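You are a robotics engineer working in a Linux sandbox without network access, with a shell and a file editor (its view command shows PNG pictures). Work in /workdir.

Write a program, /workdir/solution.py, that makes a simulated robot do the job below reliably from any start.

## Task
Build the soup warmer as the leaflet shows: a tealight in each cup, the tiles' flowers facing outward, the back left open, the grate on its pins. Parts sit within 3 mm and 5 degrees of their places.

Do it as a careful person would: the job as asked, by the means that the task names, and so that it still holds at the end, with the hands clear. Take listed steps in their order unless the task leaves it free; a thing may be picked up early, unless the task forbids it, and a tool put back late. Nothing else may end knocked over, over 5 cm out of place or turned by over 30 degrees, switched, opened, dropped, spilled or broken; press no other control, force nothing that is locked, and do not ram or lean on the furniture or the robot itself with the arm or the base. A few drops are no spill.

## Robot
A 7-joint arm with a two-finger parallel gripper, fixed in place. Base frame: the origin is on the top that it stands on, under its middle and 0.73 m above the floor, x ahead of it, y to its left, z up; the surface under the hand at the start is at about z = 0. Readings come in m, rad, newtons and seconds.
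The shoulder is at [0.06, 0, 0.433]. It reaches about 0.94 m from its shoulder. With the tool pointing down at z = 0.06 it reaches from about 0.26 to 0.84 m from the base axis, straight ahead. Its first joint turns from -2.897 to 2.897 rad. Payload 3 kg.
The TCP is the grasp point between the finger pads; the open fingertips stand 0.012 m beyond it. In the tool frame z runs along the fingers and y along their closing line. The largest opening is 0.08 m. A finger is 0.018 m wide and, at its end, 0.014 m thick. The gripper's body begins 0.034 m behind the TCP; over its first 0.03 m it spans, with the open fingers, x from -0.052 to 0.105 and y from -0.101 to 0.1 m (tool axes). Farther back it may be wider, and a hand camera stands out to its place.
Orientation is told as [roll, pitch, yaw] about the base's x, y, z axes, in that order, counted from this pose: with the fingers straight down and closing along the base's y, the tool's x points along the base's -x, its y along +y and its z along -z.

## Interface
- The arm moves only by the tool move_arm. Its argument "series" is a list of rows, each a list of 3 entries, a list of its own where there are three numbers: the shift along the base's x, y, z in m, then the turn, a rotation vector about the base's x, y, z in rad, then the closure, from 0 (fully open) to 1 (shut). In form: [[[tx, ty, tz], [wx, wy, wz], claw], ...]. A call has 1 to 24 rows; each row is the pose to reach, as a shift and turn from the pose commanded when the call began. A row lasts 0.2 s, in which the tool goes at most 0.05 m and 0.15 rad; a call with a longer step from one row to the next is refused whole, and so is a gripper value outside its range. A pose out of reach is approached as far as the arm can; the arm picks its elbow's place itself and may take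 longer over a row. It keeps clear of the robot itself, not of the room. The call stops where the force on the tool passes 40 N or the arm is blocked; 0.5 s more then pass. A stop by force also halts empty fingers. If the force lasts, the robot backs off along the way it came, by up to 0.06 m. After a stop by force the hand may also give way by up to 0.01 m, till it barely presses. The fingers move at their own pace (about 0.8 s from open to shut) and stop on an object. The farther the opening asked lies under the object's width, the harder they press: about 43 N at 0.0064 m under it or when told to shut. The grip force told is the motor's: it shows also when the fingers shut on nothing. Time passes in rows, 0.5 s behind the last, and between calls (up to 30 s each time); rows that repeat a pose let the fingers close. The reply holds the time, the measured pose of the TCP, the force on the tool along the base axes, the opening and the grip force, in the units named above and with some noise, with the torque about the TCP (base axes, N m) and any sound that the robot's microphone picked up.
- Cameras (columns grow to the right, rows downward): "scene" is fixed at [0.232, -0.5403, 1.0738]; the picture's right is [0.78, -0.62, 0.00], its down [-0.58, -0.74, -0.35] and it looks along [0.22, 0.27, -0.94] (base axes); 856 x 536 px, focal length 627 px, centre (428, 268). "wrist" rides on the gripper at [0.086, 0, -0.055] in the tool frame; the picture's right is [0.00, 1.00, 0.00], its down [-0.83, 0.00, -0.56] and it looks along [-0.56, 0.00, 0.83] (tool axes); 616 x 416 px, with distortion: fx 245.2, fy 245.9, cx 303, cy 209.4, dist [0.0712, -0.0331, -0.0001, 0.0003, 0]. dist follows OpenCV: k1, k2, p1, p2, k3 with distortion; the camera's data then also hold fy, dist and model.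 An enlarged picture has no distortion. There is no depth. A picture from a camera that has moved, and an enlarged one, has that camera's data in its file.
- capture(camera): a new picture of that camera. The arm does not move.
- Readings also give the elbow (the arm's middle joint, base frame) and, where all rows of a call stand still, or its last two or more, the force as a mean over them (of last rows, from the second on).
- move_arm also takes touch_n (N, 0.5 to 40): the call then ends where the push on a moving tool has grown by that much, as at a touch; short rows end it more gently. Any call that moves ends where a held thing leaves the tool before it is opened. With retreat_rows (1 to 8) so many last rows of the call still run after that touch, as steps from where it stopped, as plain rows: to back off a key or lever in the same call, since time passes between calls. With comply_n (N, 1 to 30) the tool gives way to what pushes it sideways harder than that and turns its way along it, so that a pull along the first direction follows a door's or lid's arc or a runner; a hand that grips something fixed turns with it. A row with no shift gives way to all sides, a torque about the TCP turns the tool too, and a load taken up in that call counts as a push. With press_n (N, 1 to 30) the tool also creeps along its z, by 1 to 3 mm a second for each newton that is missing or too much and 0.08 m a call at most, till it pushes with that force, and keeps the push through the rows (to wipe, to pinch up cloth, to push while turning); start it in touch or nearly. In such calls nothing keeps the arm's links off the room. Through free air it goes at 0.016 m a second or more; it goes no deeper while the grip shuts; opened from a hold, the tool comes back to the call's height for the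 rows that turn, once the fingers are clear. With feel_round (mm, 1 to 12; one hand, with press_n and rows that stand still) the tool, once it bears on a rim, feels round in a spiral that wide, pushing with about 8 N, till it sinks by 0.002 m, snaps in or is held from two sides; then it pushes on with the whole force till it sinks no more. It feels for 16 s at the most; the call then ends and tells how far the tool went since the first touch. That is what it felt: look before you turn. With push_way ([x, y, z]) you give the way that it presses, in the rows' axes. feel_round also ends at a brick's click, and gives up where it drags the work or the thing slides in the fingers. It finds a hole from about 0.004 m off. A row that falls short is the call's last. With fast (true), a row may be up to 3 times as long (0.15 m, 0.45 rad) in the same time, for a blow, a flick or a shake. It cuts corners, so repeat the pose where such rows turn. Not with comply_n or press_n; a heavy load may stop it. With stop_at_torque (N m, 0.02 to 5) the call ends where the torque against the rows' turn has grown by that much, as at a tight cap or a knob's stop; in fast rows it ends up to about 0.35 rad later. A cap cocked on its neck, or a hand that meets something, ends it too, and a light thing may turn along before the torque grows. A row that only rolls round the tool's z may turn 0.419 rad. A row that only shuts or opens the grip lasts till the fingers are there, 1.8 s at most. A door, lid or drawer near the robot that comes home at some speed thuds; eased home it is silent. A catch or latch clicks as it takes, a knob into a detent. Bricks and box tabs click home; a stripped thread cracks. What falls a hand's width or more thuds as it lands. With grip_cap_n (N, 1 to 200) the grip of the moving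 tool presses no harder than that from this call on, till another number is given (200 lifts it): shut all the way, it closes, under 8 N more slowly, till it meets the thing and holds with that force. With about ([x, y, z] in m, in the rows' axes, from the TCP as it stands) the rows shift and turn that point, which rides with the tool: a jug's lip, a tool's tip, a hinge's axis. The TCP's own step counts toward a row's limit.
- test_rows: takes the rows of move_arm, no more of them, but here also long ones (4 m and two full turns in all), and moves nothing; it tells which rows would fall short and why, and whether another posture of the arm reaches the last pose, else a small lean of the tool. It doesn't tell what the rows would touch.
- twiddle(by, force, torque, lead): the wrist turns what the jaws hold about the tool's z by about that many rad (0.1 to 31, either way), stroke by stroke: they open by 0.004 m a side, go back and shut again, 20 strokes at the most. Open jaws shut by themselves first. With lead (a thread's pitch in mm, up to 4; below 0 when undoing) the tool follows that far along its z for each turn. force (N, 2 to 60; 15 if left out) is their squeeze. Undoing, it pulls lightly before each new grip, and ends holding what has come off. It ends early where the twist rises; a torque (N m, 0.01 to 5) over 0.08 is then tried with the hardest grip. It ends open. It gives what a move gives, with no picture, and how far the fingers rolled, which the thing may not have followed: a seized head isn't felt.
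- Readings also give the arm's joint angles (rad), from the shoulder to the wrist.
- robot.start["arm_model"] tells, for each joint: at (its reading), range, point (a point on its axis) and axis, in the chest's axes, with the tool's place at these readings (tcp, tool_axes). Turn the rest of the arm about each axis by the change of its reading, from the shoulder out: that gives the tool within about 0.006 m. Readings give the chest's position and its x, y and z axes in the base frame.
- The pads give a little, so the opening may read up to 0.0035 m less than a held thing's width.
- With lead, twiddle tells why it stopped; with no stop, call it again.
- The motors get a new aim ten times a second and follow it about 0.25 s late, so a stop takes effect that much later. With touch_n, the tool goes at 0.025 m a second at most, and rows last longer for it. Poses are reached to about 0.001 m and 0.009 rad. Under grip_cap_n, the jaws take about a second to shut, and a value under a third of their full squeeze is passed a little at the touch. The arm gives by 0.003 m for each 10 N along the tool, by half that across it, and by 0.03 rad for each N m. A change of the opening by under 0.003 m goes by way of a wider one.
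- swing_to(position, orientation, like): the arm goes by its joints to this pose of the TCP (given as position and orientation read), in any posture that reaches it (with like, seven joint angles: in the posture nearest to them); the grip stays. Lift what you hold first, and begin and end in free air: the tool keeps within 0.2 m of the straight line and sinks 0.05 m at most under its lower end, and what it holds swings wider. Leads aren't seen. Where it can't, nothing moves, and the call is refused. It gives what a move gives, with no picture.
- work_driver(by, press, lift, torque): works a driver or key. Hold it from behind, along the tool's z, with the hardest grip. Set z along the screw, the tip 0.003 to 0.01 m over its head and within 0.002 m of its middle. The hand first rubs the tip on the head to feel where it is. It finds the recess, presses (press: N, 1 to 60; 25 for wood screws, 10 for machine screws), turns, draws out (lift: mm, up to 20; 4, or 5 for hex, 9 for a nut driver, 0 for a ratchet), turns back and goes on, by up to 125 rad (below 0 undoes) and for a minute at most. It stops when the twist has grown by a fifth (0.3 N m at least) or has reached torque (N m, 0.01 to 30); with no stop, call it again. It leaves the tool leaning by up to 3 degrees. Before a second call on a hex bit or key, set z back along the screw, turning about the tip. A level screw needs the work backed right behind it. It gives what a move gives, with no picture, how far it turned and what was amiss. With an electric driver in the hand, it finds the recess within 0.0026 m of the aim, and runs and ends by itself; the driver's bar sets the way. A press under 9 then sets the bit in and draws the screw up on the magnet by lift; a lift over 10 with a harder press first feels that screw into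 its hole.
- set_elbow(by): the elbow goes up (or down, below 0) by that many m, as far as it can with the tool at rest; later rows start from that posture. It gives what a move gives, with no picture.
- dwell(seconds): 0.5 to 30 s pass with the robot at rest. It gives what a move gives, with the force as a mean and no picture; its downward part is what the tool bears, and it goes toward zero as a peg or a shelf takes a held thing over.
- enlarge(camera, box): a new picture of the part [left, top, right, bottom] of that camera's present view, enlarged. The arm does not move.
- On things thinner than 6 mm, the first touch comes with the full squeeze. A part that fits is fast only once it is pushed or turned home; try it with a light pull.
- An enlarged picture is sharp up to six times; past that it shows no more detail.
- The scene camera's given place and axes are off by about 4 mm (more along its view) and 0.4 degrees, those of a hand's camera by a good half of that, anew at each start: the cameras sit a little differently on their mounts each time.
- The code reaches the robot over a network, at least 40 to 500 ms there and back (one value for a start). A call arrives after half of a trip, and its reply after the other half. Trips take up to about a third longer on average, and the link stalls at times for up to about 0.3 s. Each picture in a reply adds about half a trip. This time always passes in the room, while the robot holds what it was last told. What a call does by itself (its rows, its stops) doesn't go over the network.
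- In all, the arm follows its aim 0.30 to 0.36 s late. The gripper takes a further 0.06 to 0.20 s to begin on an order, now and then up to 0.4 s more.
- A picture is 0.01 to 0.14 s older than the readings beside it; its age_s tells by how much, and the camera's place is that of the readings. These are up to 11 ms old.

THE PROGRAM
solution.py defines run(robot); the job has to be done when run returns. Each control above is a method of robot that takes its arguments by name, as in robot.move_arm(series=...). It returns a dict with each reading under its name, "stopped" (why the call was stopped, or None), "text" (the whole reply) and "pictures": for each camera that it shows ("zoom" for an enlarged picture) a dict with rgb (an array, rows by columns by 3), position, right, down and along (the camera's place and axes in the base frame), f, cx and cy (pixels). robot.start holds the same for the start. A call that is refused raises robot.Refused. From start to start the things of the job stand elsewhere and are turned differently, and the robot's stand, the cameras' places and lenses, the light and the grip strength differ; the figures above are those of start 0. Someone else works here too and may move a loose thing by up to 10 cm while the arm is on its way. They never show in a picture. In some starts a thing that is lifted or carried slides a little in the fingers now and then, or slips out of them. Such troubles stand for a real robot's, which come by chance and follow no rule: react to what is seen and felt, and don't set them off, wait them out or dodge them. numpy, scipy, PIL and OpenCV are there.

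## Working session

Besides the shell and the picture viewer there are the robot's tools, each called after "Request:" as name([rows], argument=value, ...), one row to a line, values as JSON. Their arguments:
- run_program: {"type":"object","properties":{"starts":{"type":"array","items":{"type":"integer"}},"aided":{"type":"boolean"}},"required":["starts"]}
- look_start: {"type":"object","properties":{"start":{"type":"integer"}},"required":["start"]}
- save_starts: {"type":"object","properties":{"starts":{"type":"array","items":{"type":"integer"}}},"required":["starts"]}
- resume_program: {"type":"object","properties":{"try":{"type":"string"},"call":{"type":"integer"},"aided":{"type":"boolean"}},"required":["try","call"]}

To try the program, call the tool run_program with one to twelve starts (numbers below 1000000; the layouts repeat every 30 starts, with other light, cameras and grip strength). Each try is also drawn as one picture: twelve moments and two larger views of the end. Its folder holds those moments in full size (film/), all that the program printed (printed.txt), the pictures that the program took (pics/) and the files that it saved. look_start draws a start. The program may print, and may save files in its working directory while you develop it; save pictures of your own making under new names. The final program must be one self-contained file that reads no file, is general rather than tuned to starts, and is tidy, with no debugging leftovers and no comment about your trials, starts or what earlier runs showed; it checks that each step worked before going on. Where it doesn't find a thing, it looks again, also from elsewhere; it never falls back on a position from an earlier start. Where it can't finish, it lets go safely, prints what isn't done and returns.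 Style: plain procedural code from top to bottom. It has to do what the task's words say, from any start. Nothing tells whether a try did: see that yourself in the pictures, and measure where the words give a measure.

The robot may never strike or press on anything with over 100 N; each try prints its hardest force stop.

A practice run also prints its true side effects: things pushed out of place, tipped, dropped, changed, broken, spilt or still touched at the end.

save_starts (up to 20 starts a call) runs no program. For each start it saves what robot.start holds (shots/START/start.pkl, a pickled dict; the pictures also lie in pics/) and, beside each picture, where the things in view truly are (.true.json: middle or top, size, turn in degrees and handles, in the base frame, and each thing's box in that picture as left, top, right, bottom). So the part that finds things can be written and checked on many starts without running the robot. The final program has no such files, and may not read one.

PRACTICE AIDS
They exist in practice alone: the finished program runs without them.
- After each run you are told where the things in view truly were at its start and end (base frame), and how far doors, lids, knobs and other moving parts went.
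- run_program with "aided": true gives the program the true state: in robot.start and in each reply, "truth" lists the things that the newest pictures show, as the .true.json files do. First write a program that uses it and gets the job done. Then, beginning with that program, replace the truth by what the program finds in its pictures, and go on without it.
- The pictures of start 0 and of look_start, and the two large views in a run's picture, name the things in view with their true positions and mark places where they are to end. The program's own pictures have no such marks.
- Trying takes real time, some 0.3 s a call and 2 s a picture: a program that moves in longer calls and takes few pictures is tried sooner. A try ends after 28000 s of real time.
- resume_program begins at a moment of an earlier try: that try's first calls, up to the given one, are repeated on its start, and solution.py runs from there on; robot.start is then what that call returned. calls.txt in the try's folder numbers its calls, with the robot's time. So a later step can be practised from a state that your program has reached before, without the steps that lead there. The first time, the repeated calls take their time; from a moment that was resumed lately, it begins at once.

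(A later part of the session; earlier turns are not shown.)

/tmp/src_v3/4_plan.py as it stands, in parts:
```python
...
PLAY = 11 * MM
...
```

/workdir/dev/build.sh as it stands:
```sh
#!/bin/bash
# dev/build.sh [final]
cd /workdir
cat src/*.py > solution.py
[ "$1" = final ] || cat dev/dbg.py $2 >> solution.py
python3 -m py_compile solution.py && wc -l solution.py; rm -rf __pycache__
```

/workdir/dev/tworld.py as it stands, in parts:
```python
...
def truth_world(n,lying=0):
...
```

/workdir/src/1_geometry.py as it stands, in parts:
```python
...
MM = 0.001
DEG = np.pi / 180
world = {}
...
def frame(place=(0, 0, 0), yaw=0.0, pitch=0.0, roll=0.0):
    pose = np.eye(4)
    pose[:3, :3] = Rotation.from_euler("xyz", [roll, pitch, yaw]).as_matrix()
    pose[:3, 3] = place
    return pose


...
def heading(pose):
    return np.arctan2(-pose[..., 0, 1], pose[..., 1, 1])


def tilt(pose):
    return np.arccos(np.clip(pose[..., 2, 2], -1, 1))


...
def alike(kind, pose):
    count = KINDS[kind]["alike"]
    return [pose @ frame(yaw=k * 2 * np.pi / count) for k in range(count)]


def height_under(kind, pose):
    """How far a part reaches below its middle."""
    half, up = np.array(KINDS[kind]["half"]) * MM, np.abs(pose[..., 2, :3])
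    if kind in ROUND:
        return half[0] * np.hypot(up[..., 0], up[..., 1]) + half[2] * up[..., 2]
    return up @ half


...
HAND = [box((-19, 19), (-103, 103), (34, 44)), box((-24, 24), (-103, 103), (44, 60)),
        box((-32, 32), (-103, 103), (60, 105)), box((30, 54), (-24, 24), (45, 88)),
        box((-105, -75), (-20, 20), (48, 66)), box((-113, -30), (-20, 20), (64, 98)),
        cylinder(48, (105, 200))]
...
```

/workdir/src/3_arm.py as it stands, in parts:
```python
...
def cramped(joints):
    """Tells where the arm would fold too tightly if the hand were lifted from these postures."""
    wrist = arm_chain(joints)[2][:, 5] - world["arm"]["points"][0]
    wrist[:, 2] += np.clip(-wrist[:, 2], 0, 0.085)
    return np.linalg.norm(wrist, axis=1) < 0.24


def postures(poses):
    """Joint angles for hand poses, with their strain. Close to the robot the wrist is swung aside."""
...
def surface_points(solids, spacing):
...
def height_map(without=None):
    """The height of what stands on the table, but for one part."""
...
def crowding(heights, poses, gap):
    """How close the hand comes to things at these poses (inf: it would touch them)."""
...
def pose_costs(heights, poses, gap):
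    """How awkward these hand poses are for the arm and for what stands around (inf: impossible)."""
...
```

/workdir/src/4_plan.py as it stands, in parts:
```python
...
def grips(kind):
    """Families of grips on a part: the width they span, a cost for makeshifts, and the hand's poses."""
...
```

```bash
cd /workdir && cat dev/dbg.py dev/tworld.py dev/brief.sh dev/lib.py
```

```text
# ================================================================ debug wrappers (dev builds only)
import pickle, time, traceback
np.set_printoptions(precision=2, suppress=True, linewidth=220)
DBG = dict(log=[], truth=[], n=0, depth=0, fits=[], t=0, tr={}, pics={})
def log(*a):
    DBG["log"].append("%3d %s%s" % (DBG["n"], " " * DBG["depth"], " ".join(str(x) for x in a)))
def fmt(p): return "(%.1f %.1f %.1f y%.1f t%.1f)" % (*(p[:3, 3] * 1000), heading(p) / DEG, tilt(p) / DEG)
def fmt6(a, b):
    d = inv(b) @ a
    return "[%.2f %.2f %.2f | %.1f %.1f %.1f]" % (*(d[:3, 3] * 1000), *(Rotation.from_matrix(d[:3, :3]).as_rotvec() / DEG))
def vs_truth(kind, pose):
    ts = [t for t in DBG["truth"] if kind in t["name"]]
    if not ts: return ""
    t = min(ts, key=lambda t: np.linalg.norm(t["centre"] - pose[:3, 3]))
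    per = 360 if kind == "base" else 360 / KINDS[kind]["alike"]
    return "E(%.1f %.1f %.1f y%.0f t%d)" % (*((pose[:3, 3] - t["centre"]) * 1000), 0 if per == 15 else (heading(pose) / DEG - t["yaw"] + per / 2) % per - per / 2, t["tilt"])
class Spy:
    def __init__(self, robot): self.r = robot; self.start = robot.start; self.Refused = robot.Refused
    def __getattr__(self, name):
        f = getattr(self.r, name)
        def call(**k):
            DBG["n"] += 1
            try: r = f(**k)
            except Exception as e:
                log("REFUSED", name, str(k)[:200], str(e)[:200]); raise
            if r.get("truth"):
                DBG["truth"] = r["truth"]
            if name in ("capture", "enlarge"):
                DBG["pic"] = DBG["n"]; DBG["tr"][DBG["n"]] = r.get("truth")
            if name == "test_rows" and "would fall short" in r: log("TEST", str(r["would fall short"])[:160])
            if name in ("move_arm", "swing_to"):
                opts = {a: b for a, b in k.items() if a not in ("series", "like", "position", "orientation")}
                DBG.setdefault("moves", []).append((DBG["n"], k, {a: b for a, b in r.items() if a not in ("pictures", "truth")}))
                if r["stopped"] or "sound" in r["text"] or "short" in r["text"] or "heard" in r["text"] or "press_n" in k or np.linalg.norm(r["force"]) > 6:
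                    extra = [l for l in r["text"].split("\n") if l.split(":")[0] not in ("t", "position", "orientation", "force", "torque", "finger_gap", "grip_force", "joint angles", "elbow", "chest position", "chest axes", "joints allow a turn about the tool's z of")]
                    log("MOVE", opts, "z%.1f" % (r["position"][2] * 1000), "F", r["force"], "T", r["torque"], "gap", r["finger_gap"], " / ".join(extra).replace("the force on the tool changed by as much as was asked", "touch").split("; the commanded")[0][:260])
                if name == "swing_to" and np.abs(np.array(r["joint angles"]) - k["like"]).max() > 0.5: log("POSTURE", np.array(r["joint angles"]), np.array(k["like"]))
                DBG["q"] = r["joint angles"]; DBG["t"] = r["t"]
            return r
        return call
def wrap(name, before=None, after=None):
    f = globals()[name]
    def g(*a, **k):
        s = before(*a, **k) if before else None
        DBG["depth"] += 1
        try: r = f(*a, **k)
        finally: DBG["depth"] -= 1
        if after: after(r, s, *a, **k)
        return r
    globals()[name] = g
def _view(r, s, picture):
    r["n"] = DBG["pic"]; r["held"] = world["held"] and (world["held"]["kind"], world["held"]["pose"])
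    DBG["pics"][DBG["pic"]] = dict({k: v for k, v in picture.items() if k != "rgb"}, gap=world["gap"], held=r["held"])
wrap("make_view", after=_view)
def _fit(r, s, part, views, pose, sigma, reach=3 * MM, pivot=None):
    if DBG.get("quiet") == "hold": return
    DBG["fits"].append(dict(kind=part["kind"], views=[v["n"] for v in views], pose=pose, sigma=sigma, reach=reach, pivot=pivot, out=r, mount=s, n=DBG["n"],
                            others=[(p["kind"], p["pose"]) for p in world["parts"] if p is not part]))
    if not DBG.get("quiet"):
        log("fit#%d" % (len(DBG["fits"]) - 1), part["kind"], "%.2f" % r[1], fmt6(r[0], pose), vs_truth(part["kind"], r[0]))
wrap("fit", lambda *a, **k: world["mount"], _fit)
def _disc0(kind, views):
    DBG["quiet"] = True
    DBG.setdefault("states", []).append(("discover", DBG["n"], kind, [v["n"] for v in views], pickle.loads(pickle.dumps(world["parts"]))))
    return list(world["parts"])
def _disc(r, s, kind, views):
    DBG["quiet"] = False
    new = [p for p in world["parts"] if not any(p is o for o in s)]
    if len(views) < 7 and (new or r): log("DISCOVER", kind, [v["n"] for v in views], [fmt(p["pose"]) + vs_truth(kind, p["pose"]) for p in new], "doubts", np.round(r, 2).tolist())
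wrap("discover", _disc0, _disc)
def _hold0():
    DBG["quiet"] = "hold"; DBG["best"] = 0
    return world["hold"]
def _hold(r, s):
    DBG["quiet"] = False
    part = world["held"]
    DBG["fits"].append(dict(kind=part["kind"], views=[DBG["pic"]], pose=world["hand"] @ s, pivot=world["hand"], out=(part["pose"], DBG["best"]), mount=world["mount"], n=DBG["n"],
                            others=[(p["kind"], p["pose"]) for p in world["parts"] if p is not part]))
    d = world["hold"] @ inv(s)
    log("HOLD#%d" % (len(DBG["fits"]) - 1), part["kind"], r, "%.2f" % DBG["best"], (world["hold"] - s)[:3, 3] * 1000, Rotation.from_matrix(d[:3, :3]).as_rotvec() / DEG, vs_truth(part["kind"], part["pose"]))
wrap("measure_hold", _hold0, _hold)
wrap("fit", after=lambda r, s, *a, **k: DBG.update(best=max(DBG.get("best", 0), r[1])))
def _bear(r, s):
    log("mount", fmt6(world["mount"], np.eye(4)))
    DBG["truth"] = list({tuple(t["centre"]): t for n in sorted(DBG["tr"]) for t in DBG["tr"][n] or []}.values())
    log("parts", len(world["parts"]), " ".join(p["kind"][:2] + vs_truth(p["kind"], p["pose"]) for p in world["parts"]))
    DBG["world0"] = pickle.loads(pickle.dumps({k: v for k, v in world.items() if k != "robot"}))
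wrap("get_bearings", after=_bear)
def _choose(r, s, kind):
    DBG.setdefault("states", []).append(("choose", DBG["n"], kind, world["hand"], pickle.loads(pickle.dumps(world["parts"]))))
    log("CHOOSE", kind, r and "cost %.1f part %s hand %s -> %s %s" % (r["cost"], fmt(r["part"]["pose"]), fmt(r["part"]["pose"] @ r["grip"]), fmt(r["place"]), "SPOT" * ("spots" in r) + "SLIDE" * ("slide" in r)), "t%d" % DBG["t"], np.array(DBG["q"]))
wrap("choose", after=_choose)
for _name in ("sight", "pick_up", "insert"):
    wrap(_name, after=lambda r, s, plan, _name=_name: (not r or _name == "pick_up") and log(_name.upper(), r, "gap %.1f" % (world["gap"] * 1000)))
wrap("check_seat", after=lambda r, s, part, seat: log("SEAT", part["kind"], part["slot"]))
wrap("lose", lambda part: log("LOSE", part["kind"], fmt(part["pose"])))
wrap("set_down", lambda *a: log("SET_DOWN"))
wrap("survey", lambda *a: log("SURVEY", *a))
wrap("look_around", lambda place, *a: log("LOOK_AROUND", np.array(place) * 1000))
wrap("travel", after=lambda r, s, goal: r or log("TRAVEL failed", fmt(goal), fmt(world["hand"])))
wrap("look_from", after=lambda r, s, *a: r or log("LOOK_FROM failed"))
wrap("lower_to", after=lambda r, s, pose, stride, force, **k: log("lower f%d" % force, "left %.1f" % (r * 1000), "off", (world["hand"] - pose)[:2, 3] * 1000, "%.1f" % (askew(world["hand"], pose) / DEG)))
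_run = run
def run(robot):
    t0 = time.process_time()
    try:
        _run(Spy(robot))
    except Exception:
        log(traceback.format_exc()); print(traceback.format_exc()[-500:])
    log("END cpu %.0f t %.0f" % (time.process_time() - t0, DBG["t"]))
    open("log.txt", "w").write("\n".join(DBG["log"]) + "\n")
    pickle.dump({k: DBG.get(k) for k in ("fits", "pics", "tr", "world0", "states", "moves")}, open("dbg.pkl", "wb"))
exec(open('/workdir/dev/tplan.py').read().split("if __name__")[0])
def T_of(n):
    T={}
    for f in glob.glob(f'/workdir/shots/{n}/pics/*.true.json'):
        for t in json.load(open(f))['things']: T[tuple(t['centre'])]=t
    return list(T.values())
def truth_world(n,lying=0):
    s=pickle.load(open(f'/workdir/shots/{n}/start.pkl','rb')); T=T_of(n)
    Z=np.zeros(MAP_POINTS.shape[:2],np.float32)
    world.clear(); world.update(mount=np.eye(4),gap=0.08,parts=[],lost=[],tall=Z.copy(),ground=Z.copy(),holders=Z.copy(),held=None,hold=None,chance=np.random.default_rng(0))
    note(s); learn_arm(s); learn_lens(s['pictures']['wrist'])
    for t in T:
        P=truth_pose(t)
        if 'board' in t['name']:
            paint(world['ground'],cells(apply(P,corners(box((-135,135),(-140,140),(0,1))))),0.008)
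            for x,y in ((88,-95),(88,-15)) if t['size'][2]>.0215 else ((50,-105),(-40,-105)):
                paint(world['holders'],cells(apply(P,corners(box((x-17,x+17),(y-17,y+17),(0,1))))),0.021)
        elif 'leaflet' in t['name']: paint(world['tall'],cells(apply(P,corners(box((-215,215),(-100,250),(0,1))))),0.28)
    for t in T:
        kind=[k for k in KINDS if k in t['name']]
        if kind:
            P=truth_pose(t)
            if t['tilt']>60: P=frame(t['centre'],yaw=lying*DEG,pitch=90*DEG)
            elif t['tilt']>1:
                r=ring(24); g=lookup(world['ground'],P[:3,3]+.024*r); d=unit(((g-g.mean())[:,None]*r).sum(0))
                P=turned(P,np.cross(d,[0,0,1])*t['tilt']*DEG)
            world['parts'].append(dict(kind=kind[0],pose=P,slot=None,failures=0))
if __name__=='__main__':
    for n in sys.argv[1:]:
        n,l=(n+':144').split(':')[:2]
        truth_world(int(n),float(l)); t0=time.time(); print(n,dry(),'%.0fs'%(time.time()-t0),flush=True)
#!/bin/bash
# brief log: dev/brief.sh RUN [from] [to] [width]
grep -v -E '^ *[0-9]+ +(TEST|fit#[0-9]+ [a-z]+ (0\.[7-9][0-9]|1\.00) |lower f6 left -?[01]\.|lower f12 left [0-3]\.|SEAT [a-z]+ [0-3]|PICK_UP True|SIGHT|HOLD#[0-9]+ [a-z]+ True (0\.[89]|1\.00)|parts 13)' runs/$1*/log.txt | awk -v a=${2:-0} -v b=${3:-9999} '$1>=a && $1<=b' | sed -E 's/ t[0-9]+ \[.*\]$//; s/ T \[[^]]*\]//; s/ +/ /g' | cut -c1-${4:-200}
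import pickle,glob,sys,time,json,os
for f in sorted(glob.glob('/workdir/src/*.py')): exec(compile(open(f).read(),f,'exec'))
np.set_printoptions(precision=1,suppress=True,linewidth=200)
def load_survey(n):
    d=glob.glob(f'/workdir/runs/00[78]_start{n}')[0]
    D=pickle.load(open(d+'/D.pkl','rb'))
    T=list({tuple(x['centre']):x for _,_,t in D for x in t}.values())
    world.clear(); world.update(mount=np.eye(4),gap=0.08,held=None,hold=None,parts=[],lost=[],tall=np.zeros(MAP_POINTS.shape[:2],np.float32))
    views=[]; st=pickle.load(open(f'/workdir/shots/{n}/start.pkl','rb')); note(st); learn_arm(st); learn_lens(st['pictures']['wrist'])
    for c,(p,R),_ in D:
        H=np.eye(4); H[:3,:3]=R@np.diag([-1,1,-1]); H[:3,3]=p; world['hand']=H; views.append(make_view(c)); views[-1]['rgb']=rgb_of(views[-1])
    return views,T
def rgb_of(v): return (np.clip(cv2.cvtColor(v['lab'],cv2.COLOR_Lab2RGB),0,1)*255).astype(np.uint8)
COL=dict(wood=(90,70,40),blue=(0,0,255),slate=(0,200,200),white=(255,255,255),black=(0,120,0),copper=(255,80,0),gold=(255,255,0),pink=(255,0,255))
def classes(v):
    im=np.zeros(v['lab'].shape,np.uint8)
    for k,c in COL.items(): im[shows(v,k)]=c
    return im
def save(ims,cols,name='/workdir/v/a.png',scale=1):
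    ims=[cv2.resize(i,None,fx=scale,fy=scale,interpolation=cv2.INTER_AREA if scale<1 else cv2.INTER_CUBIC) for i in ims]
    h=max(i.shape[0] for i in ims); w=max(i.shape[1] for i in ims)
    M=np.zeros((-(-len(ims)//cols)*h,cols*w,3),np.uint8)
    for k,i in enumerate(ims): M[k//cols*h:k//cols*h+i.shape[0],k%cols*w:k%cols*w+i.shape[1]]=i
    cv2.imwrite(name,M[...,::-1])
def truth_pose(t):
    return frame(t['centre'],yaw=t['yaw']*DEG)
def draw_part(im,part,pose,v,col=(0,255,0),sc=1):
    pts,tan,o=visible_edges(part,pose,v)
    if len(pts):
        for u,oo in zip(project(v,apply(pose,pts)),o):
            cv2.circle(im,tuple(np.round((u+.5)*sc*16-8).astype(int)),10,col if oo else (255,0,255),-1,cv2.LINE_AA,4)
def crop(v,part,poses,r=0.06,size=300):
    c=project(v,poses[0][:3,3]); h=r*pixels_per_metre(v,poses[0][:3,3]); sc=size/(2*h)
    M=np.array([[sc,0,size/2-sc*c[0]],[0,sc,size/2-sc*c[1]]]); im=cv2.warpAffine(rgb_of(v),M,(size,size),flags=cv2.INTER_CUBIC)
    for pose,col in zip(poses,[(0,255,0),(255,0,0),(0,0,255)]):
        pts,tan,o=visible_edges(part,pose,v)
        if len(pts):
            for u,oo in zip(project(v,apply(pose,pts)),o):
                cv2.circle(im,tuple(np.round(((u-c)*sc+size/2)*16).astype(int)),16 if oo else 6,col,-1,cv2.LINE_AA,4)
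    return im
import copy
def load_run(name):
    global RUN,D
    RUN=glob.glob(f'/workdir/runs/{name}*')[0]; D=pickle.load(open(RUN+'/dbg.pkl','rb'))
    world.clear(); world.update(copy.deepcopy(D['world0'])); return D
def get_view(n,tall=False):
    f=sorted([g for g in glob.glob(f'{RUN}/pics/*.png') if '/000_' not in g],key=lambda g:int(g.split('/')[-1].split('_')[0]))[sorted(D['pics']).index(n)]; meta=D['pics'][n]
    world['gap']=meta['gap']; keep=world['held']
    world['held']=meta['held'] and dict(kind=meta['held'][0],pose=meta['held'][1])
    v=make_view(dict(meta,rgb=cv2.imread(f)[...,::-1].copy())); world['held']=keep; v['n']=n
    return cover_tall_things(v) if tall else v
def get_fit(k):
    F=D['fits'][k]; world['mount']=F['mount']; world['parts']=[dict(kind=a,pose=b,slot=None) for a,b in F['others']]
    return dict(kind=F['kind'],pose=F['pose'],slot=None),[get_view(n) for n in F['views']],F
def overlay(v,part,poses):
    im=rgb_of(v).copy()
    for p,c in zip(poses,[(0,255,0),(255,0,0),(0,0,255)]): draw_part(im,part,p,v,c)
    return im
def truth_of(n,kind,near):
    ts=[t for t in D['tr'][n] or [] if kind in t['name']]
    return min(ts,key=lambda t:np.linalg.norm(t['centre']-near[:3,3])) if ts else None
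def recalibrate():
    V=[get_view(n) for n in sorted(D['pics'])[:11]]; pose=base()['pose']; keep=world['parts']; world['parts']=[]; world['mount']=np.eye(4)
    for reach in (8*MM,2*MM): pose,s=fit(dict(kind='base'),V,pose,[0.01, 0.01, 0.02 * MM, 2e-4, 2e-4, 0.1] + [5 * MM] * 3 + [0.01] * 3,reach)
    world['parts']=keep; base()['pose']=pose
```

```bash
cd /workdir && cat dev/tplan.py; cat > dev/t10.py <<'EOF'
exec(open('/workdir/dev/tworld.py').read().split("if __name__=='__main__':\n    for n")[0])
import sys
n,l=(sys.argv[1]+':144').split(':')[:2]
truth_world(int(n),float(l))
for p in world['parts']: print(p['kind'],p['pose'][:3,3]*1000, round(heading(p['pose'])/DEG), round(tilt(p['pose'])/DEG))
part=[p for p in world['parts'] if p['kind']=='post' and tilt(p['pose'])>1][0]
H=height_map(part)
for width,mk,holds in grips('post'):
    hands=(np.array(alike('post',part['pose']))[None]@np.array(holds)[:,None]).reshape(-1,4,4)
    c=crowding(H,hands,width+PLAY); live=np.isfinite(c)
    print(width,mk,len(hands),live.sum())
    if live.any():
        j,s=postures(hands[live]); pc=pose_costs(H,hands[live],width+PLAY)
        outline = hands[live, :2, :3] @ surface_points(HAND, 60 * MM).T + hands[live, :2, 3:]
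        column = np.linalg.norm(outline - world["arm"]["points"][0, :2, None], axis=1).min(1)
        for h,a,b,cc,q,col in list(zip(hands[live],s,pc,c[live],j,column))[:14]: print('  yaw %.0f tilt %.0f crowd %.1f strain %.1f cost %.1f col %.3f'%(heading(h)/DEG,tilt(h)/DEG,cc,a,b,col),np.round(q,2), cramped(q[None]))
for f in (plan_building,plan_stopovers,plan_slides): print(f.__name__,[round(p['cost'],1) for p in f(part)])
EOF
python3 dev/t10.py 10 | cut -c1-170
```

```text
exec(open('/workdir/dev/lib.py').read())
def fmt(p): return "(%.0f %.0f %.0f y%.0f t%.0f)" % (*(p[:3, 3] * 1000), heading(p) / DEG, tilt(p) / DEG)
in_reach=lambda w:True
ONLY=os.environ.get('ONLY')
def dry():
    o=[]; world['chance']=np.random.default_rng(0)
    for _ in range(20):
        kind = next((kind for kind in SLOTS if seats(kind) and loose(kind) and (not ONLY or kind in ONLY)), None)
        if kind is None: break
        t0=time.time(); plan=choose(kind)
        if plan is None: o.append('%s NONE %s'%(kind,[fmt(p['pose']) for p in loose(kind)])); [world['parts'].remove(p) for p in []]; world['parts']=[p for p in world['parts'] if p['kind']!=kind or p['slot'] is not None]; continue
        part=plan['part']; pick=part['pose']@plan['grip']
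        o.append('%s%.1f t%.0f/%.0f%s'%(kind[:2],plan['cost'],tilt(pick)/DEG,tilt(plan['place'])/DEG,' SPOT'*('spots' in plan)+(' SLIDE%s'%(plan['slide'][:2]*1000) if 'slide' in plan else '')))
        part['pose']=plan['place']@inv(plan['grip']); world['hand']=shifted(plan['place'],z=.07)
        if 'spots' not in plan and 'slide' not in plan: part['pose'][2,3]-=DROP[kind]; assert take_seat(part)
    return ' | '.join(o)
if __name__=='__main__':
    for n in sys.argv[1:]:
        world.clear(); world.update(pickle.load(open(f'/tmp/w{n}.pkl','rb'))); t0=time.time(); print(n,dry(),'%.0fs'%(time.time()-t0))
base [ 339. -172.   11.] -47 0
cup [ 604. -298.   17.] -179 0
tealight [ 547. -219.   16.] 130 0
cup [ 515. -417.    9.] -76 0
tealight [ 700. -279.   16.] -10 0
post [ 601. -429.   37.] -101 0
post [ 781. -111.   37.] 163 0
post [310.  21.  45.] 146 0
post [266. -91.  10.] 144 90
tile [ 723. -232.   33.] -46 0
tile [ 756. -199.   33.] -46 0
tile [ 789. -167.   33.] -46 0
grate [335. 176.  21.] -43 0
0.02 0 100 0
0.02 1.2 132 0
0.028 5 60 0
0.073 2 120 0
plan_building []
plan_stopovers []
plan_slides []
```

```bash
cd /workdir && ls runs | tail -20; grep -h "CHOOSE post" runs/012_start40/log.txt | head -3 | cut -c1-170; grep -h "CHOOSE post" runs/012_start47/log.txt | head -3| cut -c1-170; python3 - <<'EOF'
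import pickle,glob,numpy as np
for n in (40,47,31,49,54):
    D=pickle.load(open(f'runs/012_start{n}/dbg.pkl','rb'))
    for p in D['world0']['parts']:
        if p['kind']=='post' and p['pose'][2,2]<.5: print(n,np.round(p['pose'][:3,3]*1000),'axis',np.round(np.degrees(np.arctan2(p['pose'][1,2],p['pose'][0,2]))))
EOF
```

```text
008_start13
008_start14
008_start17
008_start21
008_start24
008_start9
009_start9
010_start0
010_start10
010_start13
010_start17
011_start0
012_start31
012_start38
012_start40
012_start43
012_start46
012_start47
012_start49
012_start54
108 CHOOSE post cost 8.1 part (265.3 -90.6 12.7 y-126.1 t90.0) hand (264.2 -90.0 37.7 y-30.0 t32.0) -> (219.2 -90.0 37.7 y-30.0 t32.0) SLIDE t211 [-0.53  0.26  0.01  2.85
117 CHOOSE post cost 8.0 part (227.1 -90.9 9.6 y-126.7 t90.1) hand (229.5 -92.8 16.9 y-36.7 t25.5) -> (530.0 -44.3 17.2 y-130.1 t26.0) SPOT t234 [-0.49  0.23 -0.02  2.96 
131 CHOOSE post cost 5.9 part (531.8 -42.5 10.2 y139.9 t89.8) hand (520.0 -32.7 19.7 y-40.1 t19.8) -> (436.9 -181.1 62.9 y-46.3 t70.0)  t267 [-0.93  0.76  0.73  2.48  0.4
111 CHOOSE post cost 0.0 part (813.4 158.3 38.5 y-6.5 t0.1) hand (813.5 158.3 59.5 y173.5 t0.1) -> (446.0 236.6 68.5 y-179.1 t0.0)  t223 [ 0.73  0.38  0.05  2.62 -0.02  0
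113 CHOOSE post cost 0.0 part (815.3 152.2 36.2 y3.9 t0.1) hand (815.4 152.2 57.2 y3.9 t0.1) -> (446.0 236.6 68.5 y0.9 t0.0)  t236 [ 0.21  1.08  0.    1.08 -0.    0.98 -2
130 CHOOSE post cost 0.8 part (688.0 481.3 36.4 y42.7 t0.1) hand (687.4 480.9 57.4 y42.7 t6.1) -> (312.7 362.4 68.5 y90.8 t6.0)  t277 [ 0.57  0.38 -0.02  2.51  0.01  0.25
40 [265. -91.  13.] axis -126.0
47 [170. 120.  11.] axis -103.0
31 [ 522. -289.    9.] axis 172.0
49 [284. 156.   9.] axis -13.0
49 [301. 152.   9.] axis -14.0
54 [186. 123.   9.] axis -149.0
```

```bash
cd /workdir && ONLY=post python3 dev/tworld.py 10:-126 17:-103 24:-149 19:-13 | cut -c1-400
```

```text
10 po6.9 t32/32 SLIDE[11.6 43.5] | po9.7 t33/33 SPOT | po3.5 t20/70 | po0.0 t0/0 | po0.9 t19/19 | po1.6 t26/26 37s
17 po0.0 t0/0 | po0.8 t6/6 | po1.3 t19/19 | post NONE ['(171 120 10 y-103 t90)'] 23s
24 po6.2 t42/42 SLIDE[70.  0.] | po8.0 t39/39 SPOT | po3.6 t26/64 | po0.0 t0/0 | po0.2 t0/0 | po1.7 t35/35 30s
19 po3.1 t24/24 SLIDE[67.6 18.1] | po3.3 t42/48 | po0.4 t12/12 | po0.5 t12/12 | po1.2 t26/26 22s
```

```bash
cd /workdir && cat >> dev/t10.py <<'EOF'
pose=part['pose']; half=height_under('post',pose); top=pose[:3,3]+[0,0,half]
hands = np.array([frame(top, yaw * DEG, lean * DEG) @ frame((-9 * MM * np.sign(lean), 0, 12 * MM))
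                      for yaw in range(0, 360, 10) for lean in (0, 10, -10, 17, -17, 24, -24, 32, -32, 42)])
c=crowding(H,hands,0); live=np.isfinite(c); print('slide starts',live.sum())
j,s=postures(hands[live]); pc=pose_costs(H,hands[live],0)
outline = hands[live, :2, :3] @ surface_points(HAND, 60 * MM).T + hands[live, :2, 3:]
column = np.linalg.norm(outline - world["arm"]["points"][0, :2, None], axis=1).min(1)
for h,a,b,cc,q,col in list(zip(hands[live],s,pc,c[live],j,column))[:24]: print('  yaw %.0f tilt %.0f crowd %.1f strain %.1f cost %.1f col %.3f'%(heading(h)/DEG,tilt(h)/DEG,cc,a,b,col),np.round(q,2), cramped(q[None]))
EOF
python3 dev/t10.py 17:-103 | cut -c1-170; grep -n -E "CHOOSE|SLIDE" runs/012_start47/log.txt | cut -c1-200 | tail -12
```

```text
base [380. 300.  11.] 0 0
cup [539.  88.   9.] -120 0
tealight [444. 161.   8.] 83 0
cup [646. 160.  14.] 119 0
tealight [682. 283.  16.] -23 0
post [816. 152.  37.] -178 0
post [688. 481.  37.] 133 0
post [171. 120.  10.] -103 90
post [268. 146.  37.] 69 0
tile [655. 351.  33.] 0 0
tile [655. 397.  33.] 0 0
tile [655. 443.  33.] 0 0
grate [ 85. 355.  21.] -2 0
0.02 0 100 0
0.02 1.2 132 0
0.028 5 60 0
0.073 2 120 0
plan_building []
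plan_stopovers []
plan_slides []
slide starts 0
60: 95 CHOOSE tealight cost 0.2 part (682.1 287.3 15.7 y0.0 t0.1) hand (682.1 287.3 26.7 y75.0 t0.1) -> (351.9 299.2 49.5 y150.9 t0.0)  t196 [ 0.68  0.46  0.02  2.49  0.01  0.2  -1.41]
73:111 CHOOSE post cost 0.0 part (813.4 158.3 38.5 y-6.5 t0.1) hand (813.5 158.3 59.5 y173.5 t0.1) -> (446.0 236.6 68.5 y-179.1 t0.0)  t223 [ 0.73  0.38  0.05  2.62 -0.02  0.14 -1.82]
79:113 CHOOSE post cost 0.0 part (815.3 152.2 36.2 y3.9 t0.1) hand (815.4 152.2 57.2 y3.9 t0.1) -> (446.0 236.6 68.5 y0.9 t0.0)  t236 [ 0.21  1.08  0.    1.08 -0.    0.98 -2.82]
93:130 CHOOSE post cost 0.8 part (688.0 481.3 36.4 y42.7 t0.1) hand (687.4 480.9 57.4 y42.7 t6.1) -> (312.7 362.4 68.5 y90.8 t6.0)  t277 [ 0.57  0.38 -0.02  2.51  0.01  0.25  0.54]
105:146 CHOOSE post cost 1.2 part (266.8 149.4 34.5 y66.6 t0.2) hand (267.5 151.1 55.2 y66.6 t18.8) -> (444.8 368.7 68.1 y90.9 t19.0)  t316 [ 0.88  0.38  0.1   2.58  0.26  0.1  -0.87]
117:162 CHOOSE post cost 9.2 part (170.4 120.5 11.0 y-102.8 t90.0) hand (171.8 120.5 35.9 y-0.0 t42.0) -> (232.4 85.5 35.9 y-0.0 t42.0) SLIDE t350 [ 0.9   0.58 -0.09  2.07 -0.26  0.75 -0.55]
124:171 CHOOSE post cost 33.8 part (229.9 86.8 10.7 y-102.5 t90.1) hand (233.6 85.9 18.2 y-12.5 t32.6) -> (560.5 43.1 17.5 y-49.7 t33.0) SPOT t374 [ 0.43  0.3  -0.07  2.83  0.37  0.74 -0.01]
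144:189 CHOOSE post None t401 [ 0.92  0.06  0.06  2.01 -0.29  1.22 -0.99]
146:203 CHOOSE post cost 33.7 part (231.2 83.1 9.5 y-102.3 t90.0) hand (235.0 82.2 16.9 y-12.3 t33.0) -> (560.5 43.1 17.5 y-49.7 t33.0) SPOT t428 [0.14 0.09 0.08 1.96 0.24 1.28 0.84]
157:206 CHOOSE post None t440 [0.11 0.31 0.2  2.92 0.49 0.47 0.03]
159:221 CHOOSE post cost 33.8 part (229.1 86.8 11.1 y-103.2 t90.0) hand (232.9 86.0 18.6 y-13.2 t33.1) -> (560.5 43.1 17.5 y-49.7 t33.0) SPOT t461 [ 0.58  0.1   0.02  1.93 -0.    1.31 -0.01]
170:224 CHOOSE post None t474 [0.08 0.3  0.23 2.92 0.52 0.47 0.03]
```

```bash
cd /workdir && python3 - <<'EOF'
s=open('src/4_plan.py').read()
s=s.replace("for lean in (0, 10, -10, 17, -17, 24, -24, 32, -32, 42)])","for lean in (0, 10, -10, 17, -17, 24, -24, 32, -32, 40, 46, 52, 58)])")
open('src/4_plan.py','w').write(s)
EOF
ONLY=post python3 dev/tworld.py 17:-103 17:-90 17:-120 17:0 10:144 | cut -c1-400
```

```text
17 po0.0 t0/0 | po0.8 t6/6 | po1.3 t19/19 | po8.0 t52/52 SLIDE[ 60.6 -35. ] | po7.4 t33/33 SPOT | po3.6 t26/64 35s
17 po0.0 t0/0 | po0.8 t6/6 | po1.3 t19/19 | po8.1 t52/52 SLIDE[ 60.6 -35. ] | po7.3 t33/33 SPOT | po3.6 t26/64 35s
17 po0.0 t0/0 | po0.8 t6/6 | po1.3 t19/19 | po7.7 t52/52 SLIDE[ 60.6 -35. ] | po7.8 t39/39 SPOT | po3.6 t26/64 32s
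17 po0.0 t0/0 | po0.8 t6/6 | po1.3 t19/19 | po2.8 t48/42 SPOT | po0.0 t0/0 26s
10 po0.0 t0/0 | po0.2 t0/0 | po1.3 t26/26 | post NONE ['(266 -91 10 y144 t90)'] 28s
```

```bash
cd /workdir && sed -i 's/lambda r, s, plan, _name=_name: (not r/lambda r, s, *a, _name=_name: (not r/' dev/dbg.py && dev/build.sh && cp -r src /tmp/src_v4
```

```text
1709 solution.py
```

Request:
run_program(starts=[70,77,84,79], aided=true)

```text
start 70: the program ran to its end; ended at 1350 s after 383 calls; force stops 2, the hardest at 40 N; side effects: none; picture: runs/013_start70/film.png
truly, at the start (base frame, m): warmer base middle [0.339, -0.172, 0.011], turned -47.0 degrees; candle cup middle [0.604, -0.298, 0.017], turned -179.0 degrees; tealight middle [0.547, -0.219, 0.016], turned 130.0 degrees; candle cup middle [0.515, -0.417, 0.009], turned -76.0 degrees; tealight middle [0.7, -0.279, 0.016], turned -10.0 degrees; grooved post middle [0.601, -0.429, 0.037], turned -101.0 degrees; grooved post middle [0.781, -0.111, 0.037], turned 163.0 degrees; grooved post middle [0.31, 0.021, 0.045], turned 146.0 degrees; grooved post middle [0.266, -0.091, 0.01], turned 144.0 degrees; flowered tile middle [0.723, -0.232, 0.033], turned -46.0 degrees; flowered tile middle [0.756, -0.199, 0.033], turned -46.0 degrees; flowered tile middle [0.789, -0.167, 0.033], turned -46.0 degrees; pot grate middle [0.335, 0.176, 0.021], turned -43.0 degrees; leaflet middle [0.531, 0.277, 0.133], turned -45.0 degrees; parts board middle [0.297, 0.15, 0.011], turned -43.0 degrees
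truly, at the end (base frame, m): warmer base middle [0.339, -0.172, 0.011], turned -47.0 degrees; candle cup middle [0.32, -0.151, 0.026], turned -176.0 degrees; tealight middle [0.357, -0.192, 0.035], turned 116.0 degrees; candle cup middle [0.358, -0.192, 0.026], turned -64.0 degrees; tealight middle [0.321, -0.151, 0.035], turned 68.0 degrees; grooved post middle [0.431, -0.174, 0.048], turned -47.0 degrees; grooved post middle [0.336, -0.263, 0.048], turned 133.0 degrees; grooved post middle [0.342, -0.079, 0.048], turned 133.0 degrees; grooved post middle [0.224, -0.097, 0.01], turned 143.0 degrees; flowered tile middle [0.723, -0.232, 0.033], turned -46.0 degrees; flowered tile middle [0.756, -0.199, 0.033], turned -46.0 degrees; flowered tile middle [0.789, -0.167, 0.033], turned -46.0 degrees; pot grate middle [0.335, 0.176, 0.021], turned -43.0 degrees; parts board middle [0.297, 0.15, 0.011], turned -43.0 degrees
Not done: 1 of 4 posts are not in place.
Not done: 3 of 3 tiles are not in place.
Not done: 1 of 1 grates are not in place.

start 77: the program ran to its end; ended at 1018 s after 452 calls; force stops 0; side effects: none; picture: runs/013_start77/film.png
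truly, at the start (base frame, m): warmer base middle [0.38, 0.3, 0.011], turned 0.0 degrees; candle cup middle [0.539, 0.088, 0.009], turned -120.0 degrees; tealight middle [0.444, 0.161, 0.008], turned 83.0 degrees; candle cup middle [0.646, 0.16, 0.014], turned 119.0 degrees; tealight middle [0.682, 0.283, 0.016], turned -23.0 degrees; grooved post middle [0.816, 0.152, 0.037], turned -178.0 degrees; grooved post middle [0.688, 0.481, 0.037], turned 133.0 degrees; grooved post middle [0.171, 0.12, 0.01], turned 167.0 degrees; grooved post middle [0.268, 0.146, 0.037], turned 69.0 degrees; flowered tile middle [0.655, 0.351, 0.033], turned 0.0 degrees; flowered tile middle [0.655, 0.397, 0.033], turned 0.0 degrees; flowered tile middle [0.655, 0.443, 0.033], turned 0.0 degrees; pot grate middle [0.085, 0.355, 0.021], turned -2.0 degrees; parts board middle [0.655, 0.315, 0.011], turned 0.0 degrees
truly, at the end (base frame, m): warmer base middle [0.38, 0.3, 0.011], turned 0.0 degrees; candle cup middle [0.352, 0.299, 0.026], turned -84.0 degrees; tealight middle [0.408, 0.3, 0.035], turned 100.0 degrees; candle cup middle [0.408, 0.3, 0.026], turned -138.0 degrees; tealight middle [0.353, 0.299, 0.035], turned 3.0 degrees; grooved post middle [0.445, 0.235, 0.048], turned 180.0 degrees; grooved post middle [0.315, 0.235, 0.048], turned -1.0 degrees; grooved post middle [0.315, 0.365, 0.048], turned -90.0 degrees; grooved post middle [0.445, 0.365, 0.048], turned 90.0 degrees; flowered tile middle [0.612, 0.0, 0.002], turned -40.0 degrees; flowered tile middle [0.445, 0.299, 0.047], turned 90.0 degrees; flowered tile middle [0.381, 0.234, 0.047], turned 0.0 degrees; pot grate middle [0.085, 0.355, 0.021], turned -2.0 degrees; parts board middle [0.655, 0.312, 0.011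], turned 0.0 degrees
Not done: 1 of 3 tiles are not in place.
Not done: 1 of 1 grates are not in place.

start 84: the program ran to its end; ended at 651 s after 304 calls; force stops 0; side effects: none; picture: runs/013_start84/film.png
truly, at the start (base frame, m): warmer base middle [0.38, 0.3, 0.011], turned 0.0 degrees; candle cup middle [0.432, 0.09, 0.009], turned -26.0 degrees; tealight middle [0.578, 0.294, 0.016], turned 1.0 degrees; candle cup middle [0.664, 0.161, 0.014], turned -41.0 degrees; tealight middle [0.684, 0.306, 0.016], turned 26.0 degrees; grooved post middle [0.587, 0.138, 0.037], turned 17.0 degrees; grooved post middle [0.837, 0.303, 0.037], turned 153.0 degrees; grooved post middle [0.008, 0.355, 0.045], turned 141.0 degrees; grooved post middle [0.186, 0.123, 0.01], turned 122.0 degrees; flowered tile middle [0.662, 0.352, 0.033], turned 1.0 degrees; flowered tile middle [0.661, 0.398, 0.033], turned 1.0 degrees; flowered tile middle [0.66, 0.444, 0.033], turned 1.0 degrees; pot grate middle [0.115, 0.36, 0.021], turned 0.0 degrees
truly, at the end (base frame, m): warmer base middle [0.38, 0.3, 0.011], turned 0.0 degrees; candle cup middle [0.408, 0.3, 0.026], turned -1.0 degrees; tealight middle [0.352, 0.3, 0.035], turned 21.0 degrees; candle cup middle [0.352, 0.3, 0.026], turned 26.0 degrees; tealight middle [0.408, 0.301, 0.035], turned 77.0 degrees; grooved post middle [0.315, 0.365, 0.048], turned 90.0 degrees; grooved post middle [0.315, 0.235, 0.048], turned 90.0 degrees; grooved post middle [0.445, 0.365, 0.048], turned 91.0 degrees; grooved post middle [0.445, 0.235, 0.048], turned -90.0 degrees; flowered tile middle [0.445, 0.301, 0.047], turned 90.0 degrees; flowered tile middle [0.316, 0.3, 0.047], turned -90.0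 degrees; flowered tile middle [0.38, 0.236, 0.047], turned 0.0 degrees; pot grate middle [0.381, 0.3, 0.081], turned 0.0 degrees; parts board middle [0.105, 0.315, 0.011], turned 0.0 degrees; parts board middle [0.663, 0.314, 0.011], turned 2.0 degrees; leaflet middle [0.164, 0.57, 0.133], turned 0.0 degrees

start 79: the program ran to its end; ended at 642 s after 282 calls; force stops 0; side effects: none; picture: runs/013_start79/film.png
truly, at the start (base frame, m): warmer base middle [0.38, 0.3, 0.011], turned 0.0 degrees; candle cup middle [0.569, 0.13, 0.009], turned 149.0 degrees; tealight middle [0.57, 0.295, 0.016], turned 0.0 degrees; candle cup middle [0.714, 0.121, 0.009], turned 78.0 degrees; tealight middle [0.679, 0.291, 0.016], turned -178.0 degrees; grooved post middle [0.841, 0.225, 0.037], turned -60.0 degrees; grooved post middle [0.826, 0.317, 0.037], turned 162.0 degrees; grooved post middle [0.337, 0.127, 0.037], turned -100.0 degrees; flowered tile middle [0.655, 0.351, 0.033], turned 0.0 degrees; flowered tile middle [0.655, 0.397, 0.033], turned 0.0 degrees; flowered tile middle [0.655, 0.443, 0.033], turned 0.0 degrees; pot grate middle [0.115, 0.36, 0.021], turned 0.0 degrees; parts board middle [0.655, 0.315, 0.011], turned 0.0 degrees
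truly, at the end (base frame, m): warmer base middle [0.38, 0.3, 0.011], turned 0.0 degrees; candle cup middle [0.352, 0.301, 0.026], turned -175.0 degrees; tealight middle [0.352, 0.3, 0.035], turned 19.0 degrees; candle cup middle [0.409, 0.3, 0.026], turned 102.0 degrees; tealight middle [0.409, 0.3, 0.035], turned -120.0 degrees; grooved post middle [0.315, 0.365, 0.048], turned 0.0 degrees; grooved post middle [0.315, 0.235, 0.048], turned 90.0 degrees; grooved post middle [0.445, 0.235, 0.048], turned 0.0 degrees; grooved post middle [0.445, 0.365, 0.048], turned -90.0 degrees; flowered tile middle [0.446, 0.3, 0.047], turned 90.0 degrees; flowered tile middle [0.316, 0.299, 0.047], turned -90.0 degrees; flowered tile middle [0.381, 0.235, 0.047], turned 0.0 degrees; pot grate middle [0.381, 0.3, 0.081], turned 0.0 degrees; parts board middle [0.655, 0.315, 0.011], turned 0.0 degrees; leaflet middle [0.18, 0.572, 0.133], turned 0.0 degrees; parts board middle [0.105, 0.315, 0.011], turned 0.0 degrees
```

```bash
cd /workdir; dev/brief.sh 013_start70 0 400 170 | grep -v -E "LOOK_AROUND|fit#" | awk '$1>=100' | head -60
```

```text
102 MOVE {'touch_n': 3} z35.1 F [-0.2, -0.3, 0.1] gap 0.0 stopped in row 8: touch
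102 lower f3 left 14.3 off [ 0.95 -0.34] 0.4
103 MOVE {'press_n': 5, 'push_way': [0, 0, -1]} z35.0 F [1.6, -1.1, 3.8] gap 0.0 mean force: [1.94, -0.31, 4.03]
104 LOSE post (243.4 -84.3 7.8 y-126.1 t90.1)
108 DISCOVER post [106, 108] ['(243.6 -84.3 9.3 y-126.0 t90.0)E(-0.4 0.7 -0.7 y-0 t90)'] doubts []
108 CHOOSE post cost 8.7 part (243.6 -84.3 9.3 y-126.0 t90.0) hand (242.7 -83.5 34.3 y-40.0 t32.0) -> (210.8 -115.3 34.3 y-40.0 t32.0) SLIDE
114 MOVE {'touch_n': 3} z34.6 F [0.5, -0.3, 0.2] gap 0.0 stopped in row 8: touch
114 lower f3 left 12.6 off [-0.84 0.12] 0.1
115 MOVE {'press_n': 5, 'push_way': [0, 0, -1]} z34.0 F [0.7, 1.2, 4.4] gap 0.0 mean force: [1.39, 1.21, 4.31]
116 LOSE post (212.3 -115.7 9.0 y-125.7 t90.0)
121 DISCOVER post [119, 121] ['(216.8 -107.8 8.9 y-127.2 t90.1)E(-0.2 0.2 -1.1 y-0 t90)'] doubts []
121 CHOOSE post cost 0.0 part (601.1 -428.9 35.2 y81.3 t0.3) hand (601.0 -428.9 56.2 y-98.7 t0.3) -> (430.9 -174.0 67.5 y-46.8 t0.0) 
135 MOVE {'touch_n': 12} z66.8 F [-0.2, -0.5, 0.3] gap 0.0198 stopped in row 10: touch
137 CHOOSE post cost 0.2 part (781.0 -111.4 35.1 y72.1 t0.2) hand (780.9 -111.3 56.1 y72.1 t0.2) -> (336.4 -263.0 67.5 y43.2 t0.0) 
153 CHOOSE post cost 1.3 part (310.1 20.8 42.7 y55.1 t0.1) hand (312.3 19.3 63.1 y-34.9 t26.0) -> (343.9 -81.1 66.9 y-46.7 t26.0) 
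169 CHOOSE post cost 8.7 part (216.8 -107.8 8.9 y-127.2 t90.1) hand (217.6 -108.1 34.0 y-20.0 t40.0) -> (224.0 -84.0 34.0 y-20.0 t40.0) SLIDE
175 MOVE {'touch_n': 3} z35.0 F [-0.2, -0.5, 0.8] gap 0.0 stopped in row 8: touch
175 lower f3 left 12.6 off [-0.83 -0.33] 0.3
176 MOVE {'press_n': 5, 'push_way': [0, 0, -1]} z35.0 F [-0.5, -2.5, 3.6] gap 0.0 mean force: [-0.28, -1.51, 4.96]
177 LOSE post (225.2 -84.7 9.4 y-126.1 t90.0)
181 DISCOVER post [179, 181] ['(222.8 -86.8 9.3 y-127.3 t90.1)E(-0.2 0.2 -0.7 y-0 t90)'] doubts []
181 CHOOSE post cost 8.8 part (222.8 -86.8 9.3 y-127.3 t90.1) hand (223.6 -87.1 34.3 y-20.0 t40.0) -> (217.1 -111.3 34.3 y-20.0 t40.0) SLIDE
187 MOVE {'touch_n': 3} z35.1 F [0.0, 1.1, 1.7] gap 0.0 stopped in row 9: touch
187 lower f3 left 11.9 off [ 0.35 -1.36] 0.3
188 MOVE {'press_n': 5, 'push_way': [0, 0, -1]} z35.1 F [1.8, 2.1, 4.1] gap 0.0 mean force: [1.08, 1.73, 5.26]
189 LOSE post (217.1 -109.5 10.1 y-126.2 t90.1)
193 DISCOVER post [191, 193] ['(215.9 -109.4 9.2 y-127.4 t90.1)E(-0.1 0.6 -0.8 y-0 t90)'] doubts []
193 CHOOSE post cost 9.2 part (215.9 -109.4 9.2 y-127.4 t90.1) hand (216.7 -109.7 34.2 y-20.0 t40.0) -> (223.2 -85.5 34.2 y-20.0 t40.0) SLIDE
199 MOVE {'touch_n': 3} z35.2 F [-0.9, 1.2, 0.6] gap 0.0002 stopped in row 7: touch
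199 lower f3 left 13.7 off [0.15 0.5 ] 0.2
200 MOVE {'press_n': 5, 'push_way': [0, 0, -1]} z35.2 F [0.3, -2.1, 4.1] gap 0.0002 mean force: [-0.2, -1.39, 4.38]
201 LOSE post (223.9 -86.0 8.4 y-125.8 t90.0)
205 DISCOVER post [203, 205] ['(220.7 -89.7 9.3 y-127.3 t90.1)E(-0.3 0.3 -0.7 y-0 t90)'] doubts []
205 CHOOSE post cost 10.9 part (220.7 -89.7 9.3 y-127.3 t90.1) hand (221.5 -89.5 34.3 y10.0 t40.0) -> (215.1 -113.7 34.3 y10.0 t40.0) SLIDE
211 MOVE {'touch_n': 3} z35.0 F [0.9, 0.5, 0.6] gap 0.0 stopped in row 8: touch
211 lower f3 left 14.4 off [0.45 0.04] 0.2
212 MOVE {'press_n': 5, 'push_way': [0, 0, -1]} z35.0 F [-0.2, 2.4, 7.8] gap 0.0 mean force: [0.46, 2.29, 5.79]
213 LOSE post (215.2 -114.4 7.6 y-127.0 t90.1)
217 DISCOVER post [215, 217] ['(215.7 -111.0 9.3 y-126.8 t90.1)E(-0.3 0.0 -0.7 y0 t90)'] doubts []
217 CHOOSE post cost 7.6 part (215.7 -111.0 9.3 y-126.8 t90.1) hand (216.4 -111.2 34.3 y-20.0 t40.0) -> (222.9 -87.1 34.3 y-20.0 t40.0) SLIDE
223 MOVE {'touch_n': 3} z34.9 F [0.2, 0.7, -0.1] gap 0.0 stopped in row 8: touch
223 lower f3 left 12.1 off [ 0.77 -0.42] 0.1
224 MOVE {'press_n': 5, 'push_way': [0, 0, -1]} z34.9 F [-0.4, -1.3, 4.5] gap 0.0 mean force: [-0.09, -1.98, 4.91]
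225 LOSE post (223.9 -88.5 9.8 y-125.5 t90.0)
229 DISCOVER post [227, 229] ['(221.8 -90.7 9.1 y-126.8 t90.1)E(-0.2 0.3 -0.9 y0 t90)'] doubts []
229 CHOOSE post cost 12.8 part (221.8 -90.7 9.1 y-126.8 t90.1) hand (220.6 -90.9 34.1 y10.0 t32.0) -> (208.1 -112.5 34.1 y10.0 t32.0) SLIDE
235 MOVE {'touch_n': 3} z35.0 F [0.1, 0.3, 0.3] gap 0.0 stopped in row 8: touch
235 lower f3 left 14.0 off [ 0.67 -0.57] 0.3
236 MOVE {'press_n': 5, 'push_way': [0, 0, -1]} z35.2 F [0.9, -0.4, 2.3] gap 0.0 stops so far: 1, the hardest at 40 N / stopped in row 6: the force on the tool passed its
237 LOSE post (215.2 -102.5 8.0 y-126.5 t90.1)
242 DISCOVER post [239, 242] ['(214.9 -98.8 9.1 y-126.9 t90.1)E(-0.1 0.2 -0.9 y0 t90)'] doubts []
242 CHOOSE post cost 9.9 part (214.9 -98.8 9.1 y-126.9 t90.1) hand (213.6 -99.0 34.1 y10.0 t32.0) -> (231.3 -81.3 34.1 y10.0 t32.0) SLIDE
249 MOVE {'touch_n': 3} z35.0 F [-0.4, -0.6, 1.1] gap 0.0001 stops so far: 1, the hardest at 40 N / stopped in row 9: touch
249 lower f3 left 13.8 off [-1.91 -0.37] 0.2
250 MOVE {'press_n': 5, 'push_way': [0, 0, -1]} z35.0 F [-1.0, -1.4, 4.3] gap 0.0001 mean force: [-0.41, -1.43, 4.38] / stops so far: 1, the hardest at 40 N
251 LOSE post (233.4 -81.7 8.2 y-126.7 t90.1)
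255 DISCOVER post [253, 255] ['(230.7 -84.0 9.2 y-127.0 t90.1)E(-0.3 0.0 -0.8 y0 t90)'] doubts []
255 CHOOSE post cost 12.2 part (230.7 -84.0 9.2 y-127.0 t90.1) hand (231.4 -84.3 34.2 y-20.0 t40.0) -> (213.8 -101.9 34.2 y-20.0 t40.0) SLIDE
260 CHOOSE post cost 13.1 part (231.5 -84.1 9.7 y-125.7 t90.0) hand (227.1 -81.5 33.9 y150.0 t17.0) -> (209.4 -99.2 33.9 y150.0 t17.0) SLIDE
263 MOVE {} z133.5 F [-0.3, 0.0, -0.3] gap 0.0298 out of reach, approached as far as the arm can: row 2 (row 2: joint 4, 7 at its end (1 is at the shoulder); short by 0.0
```

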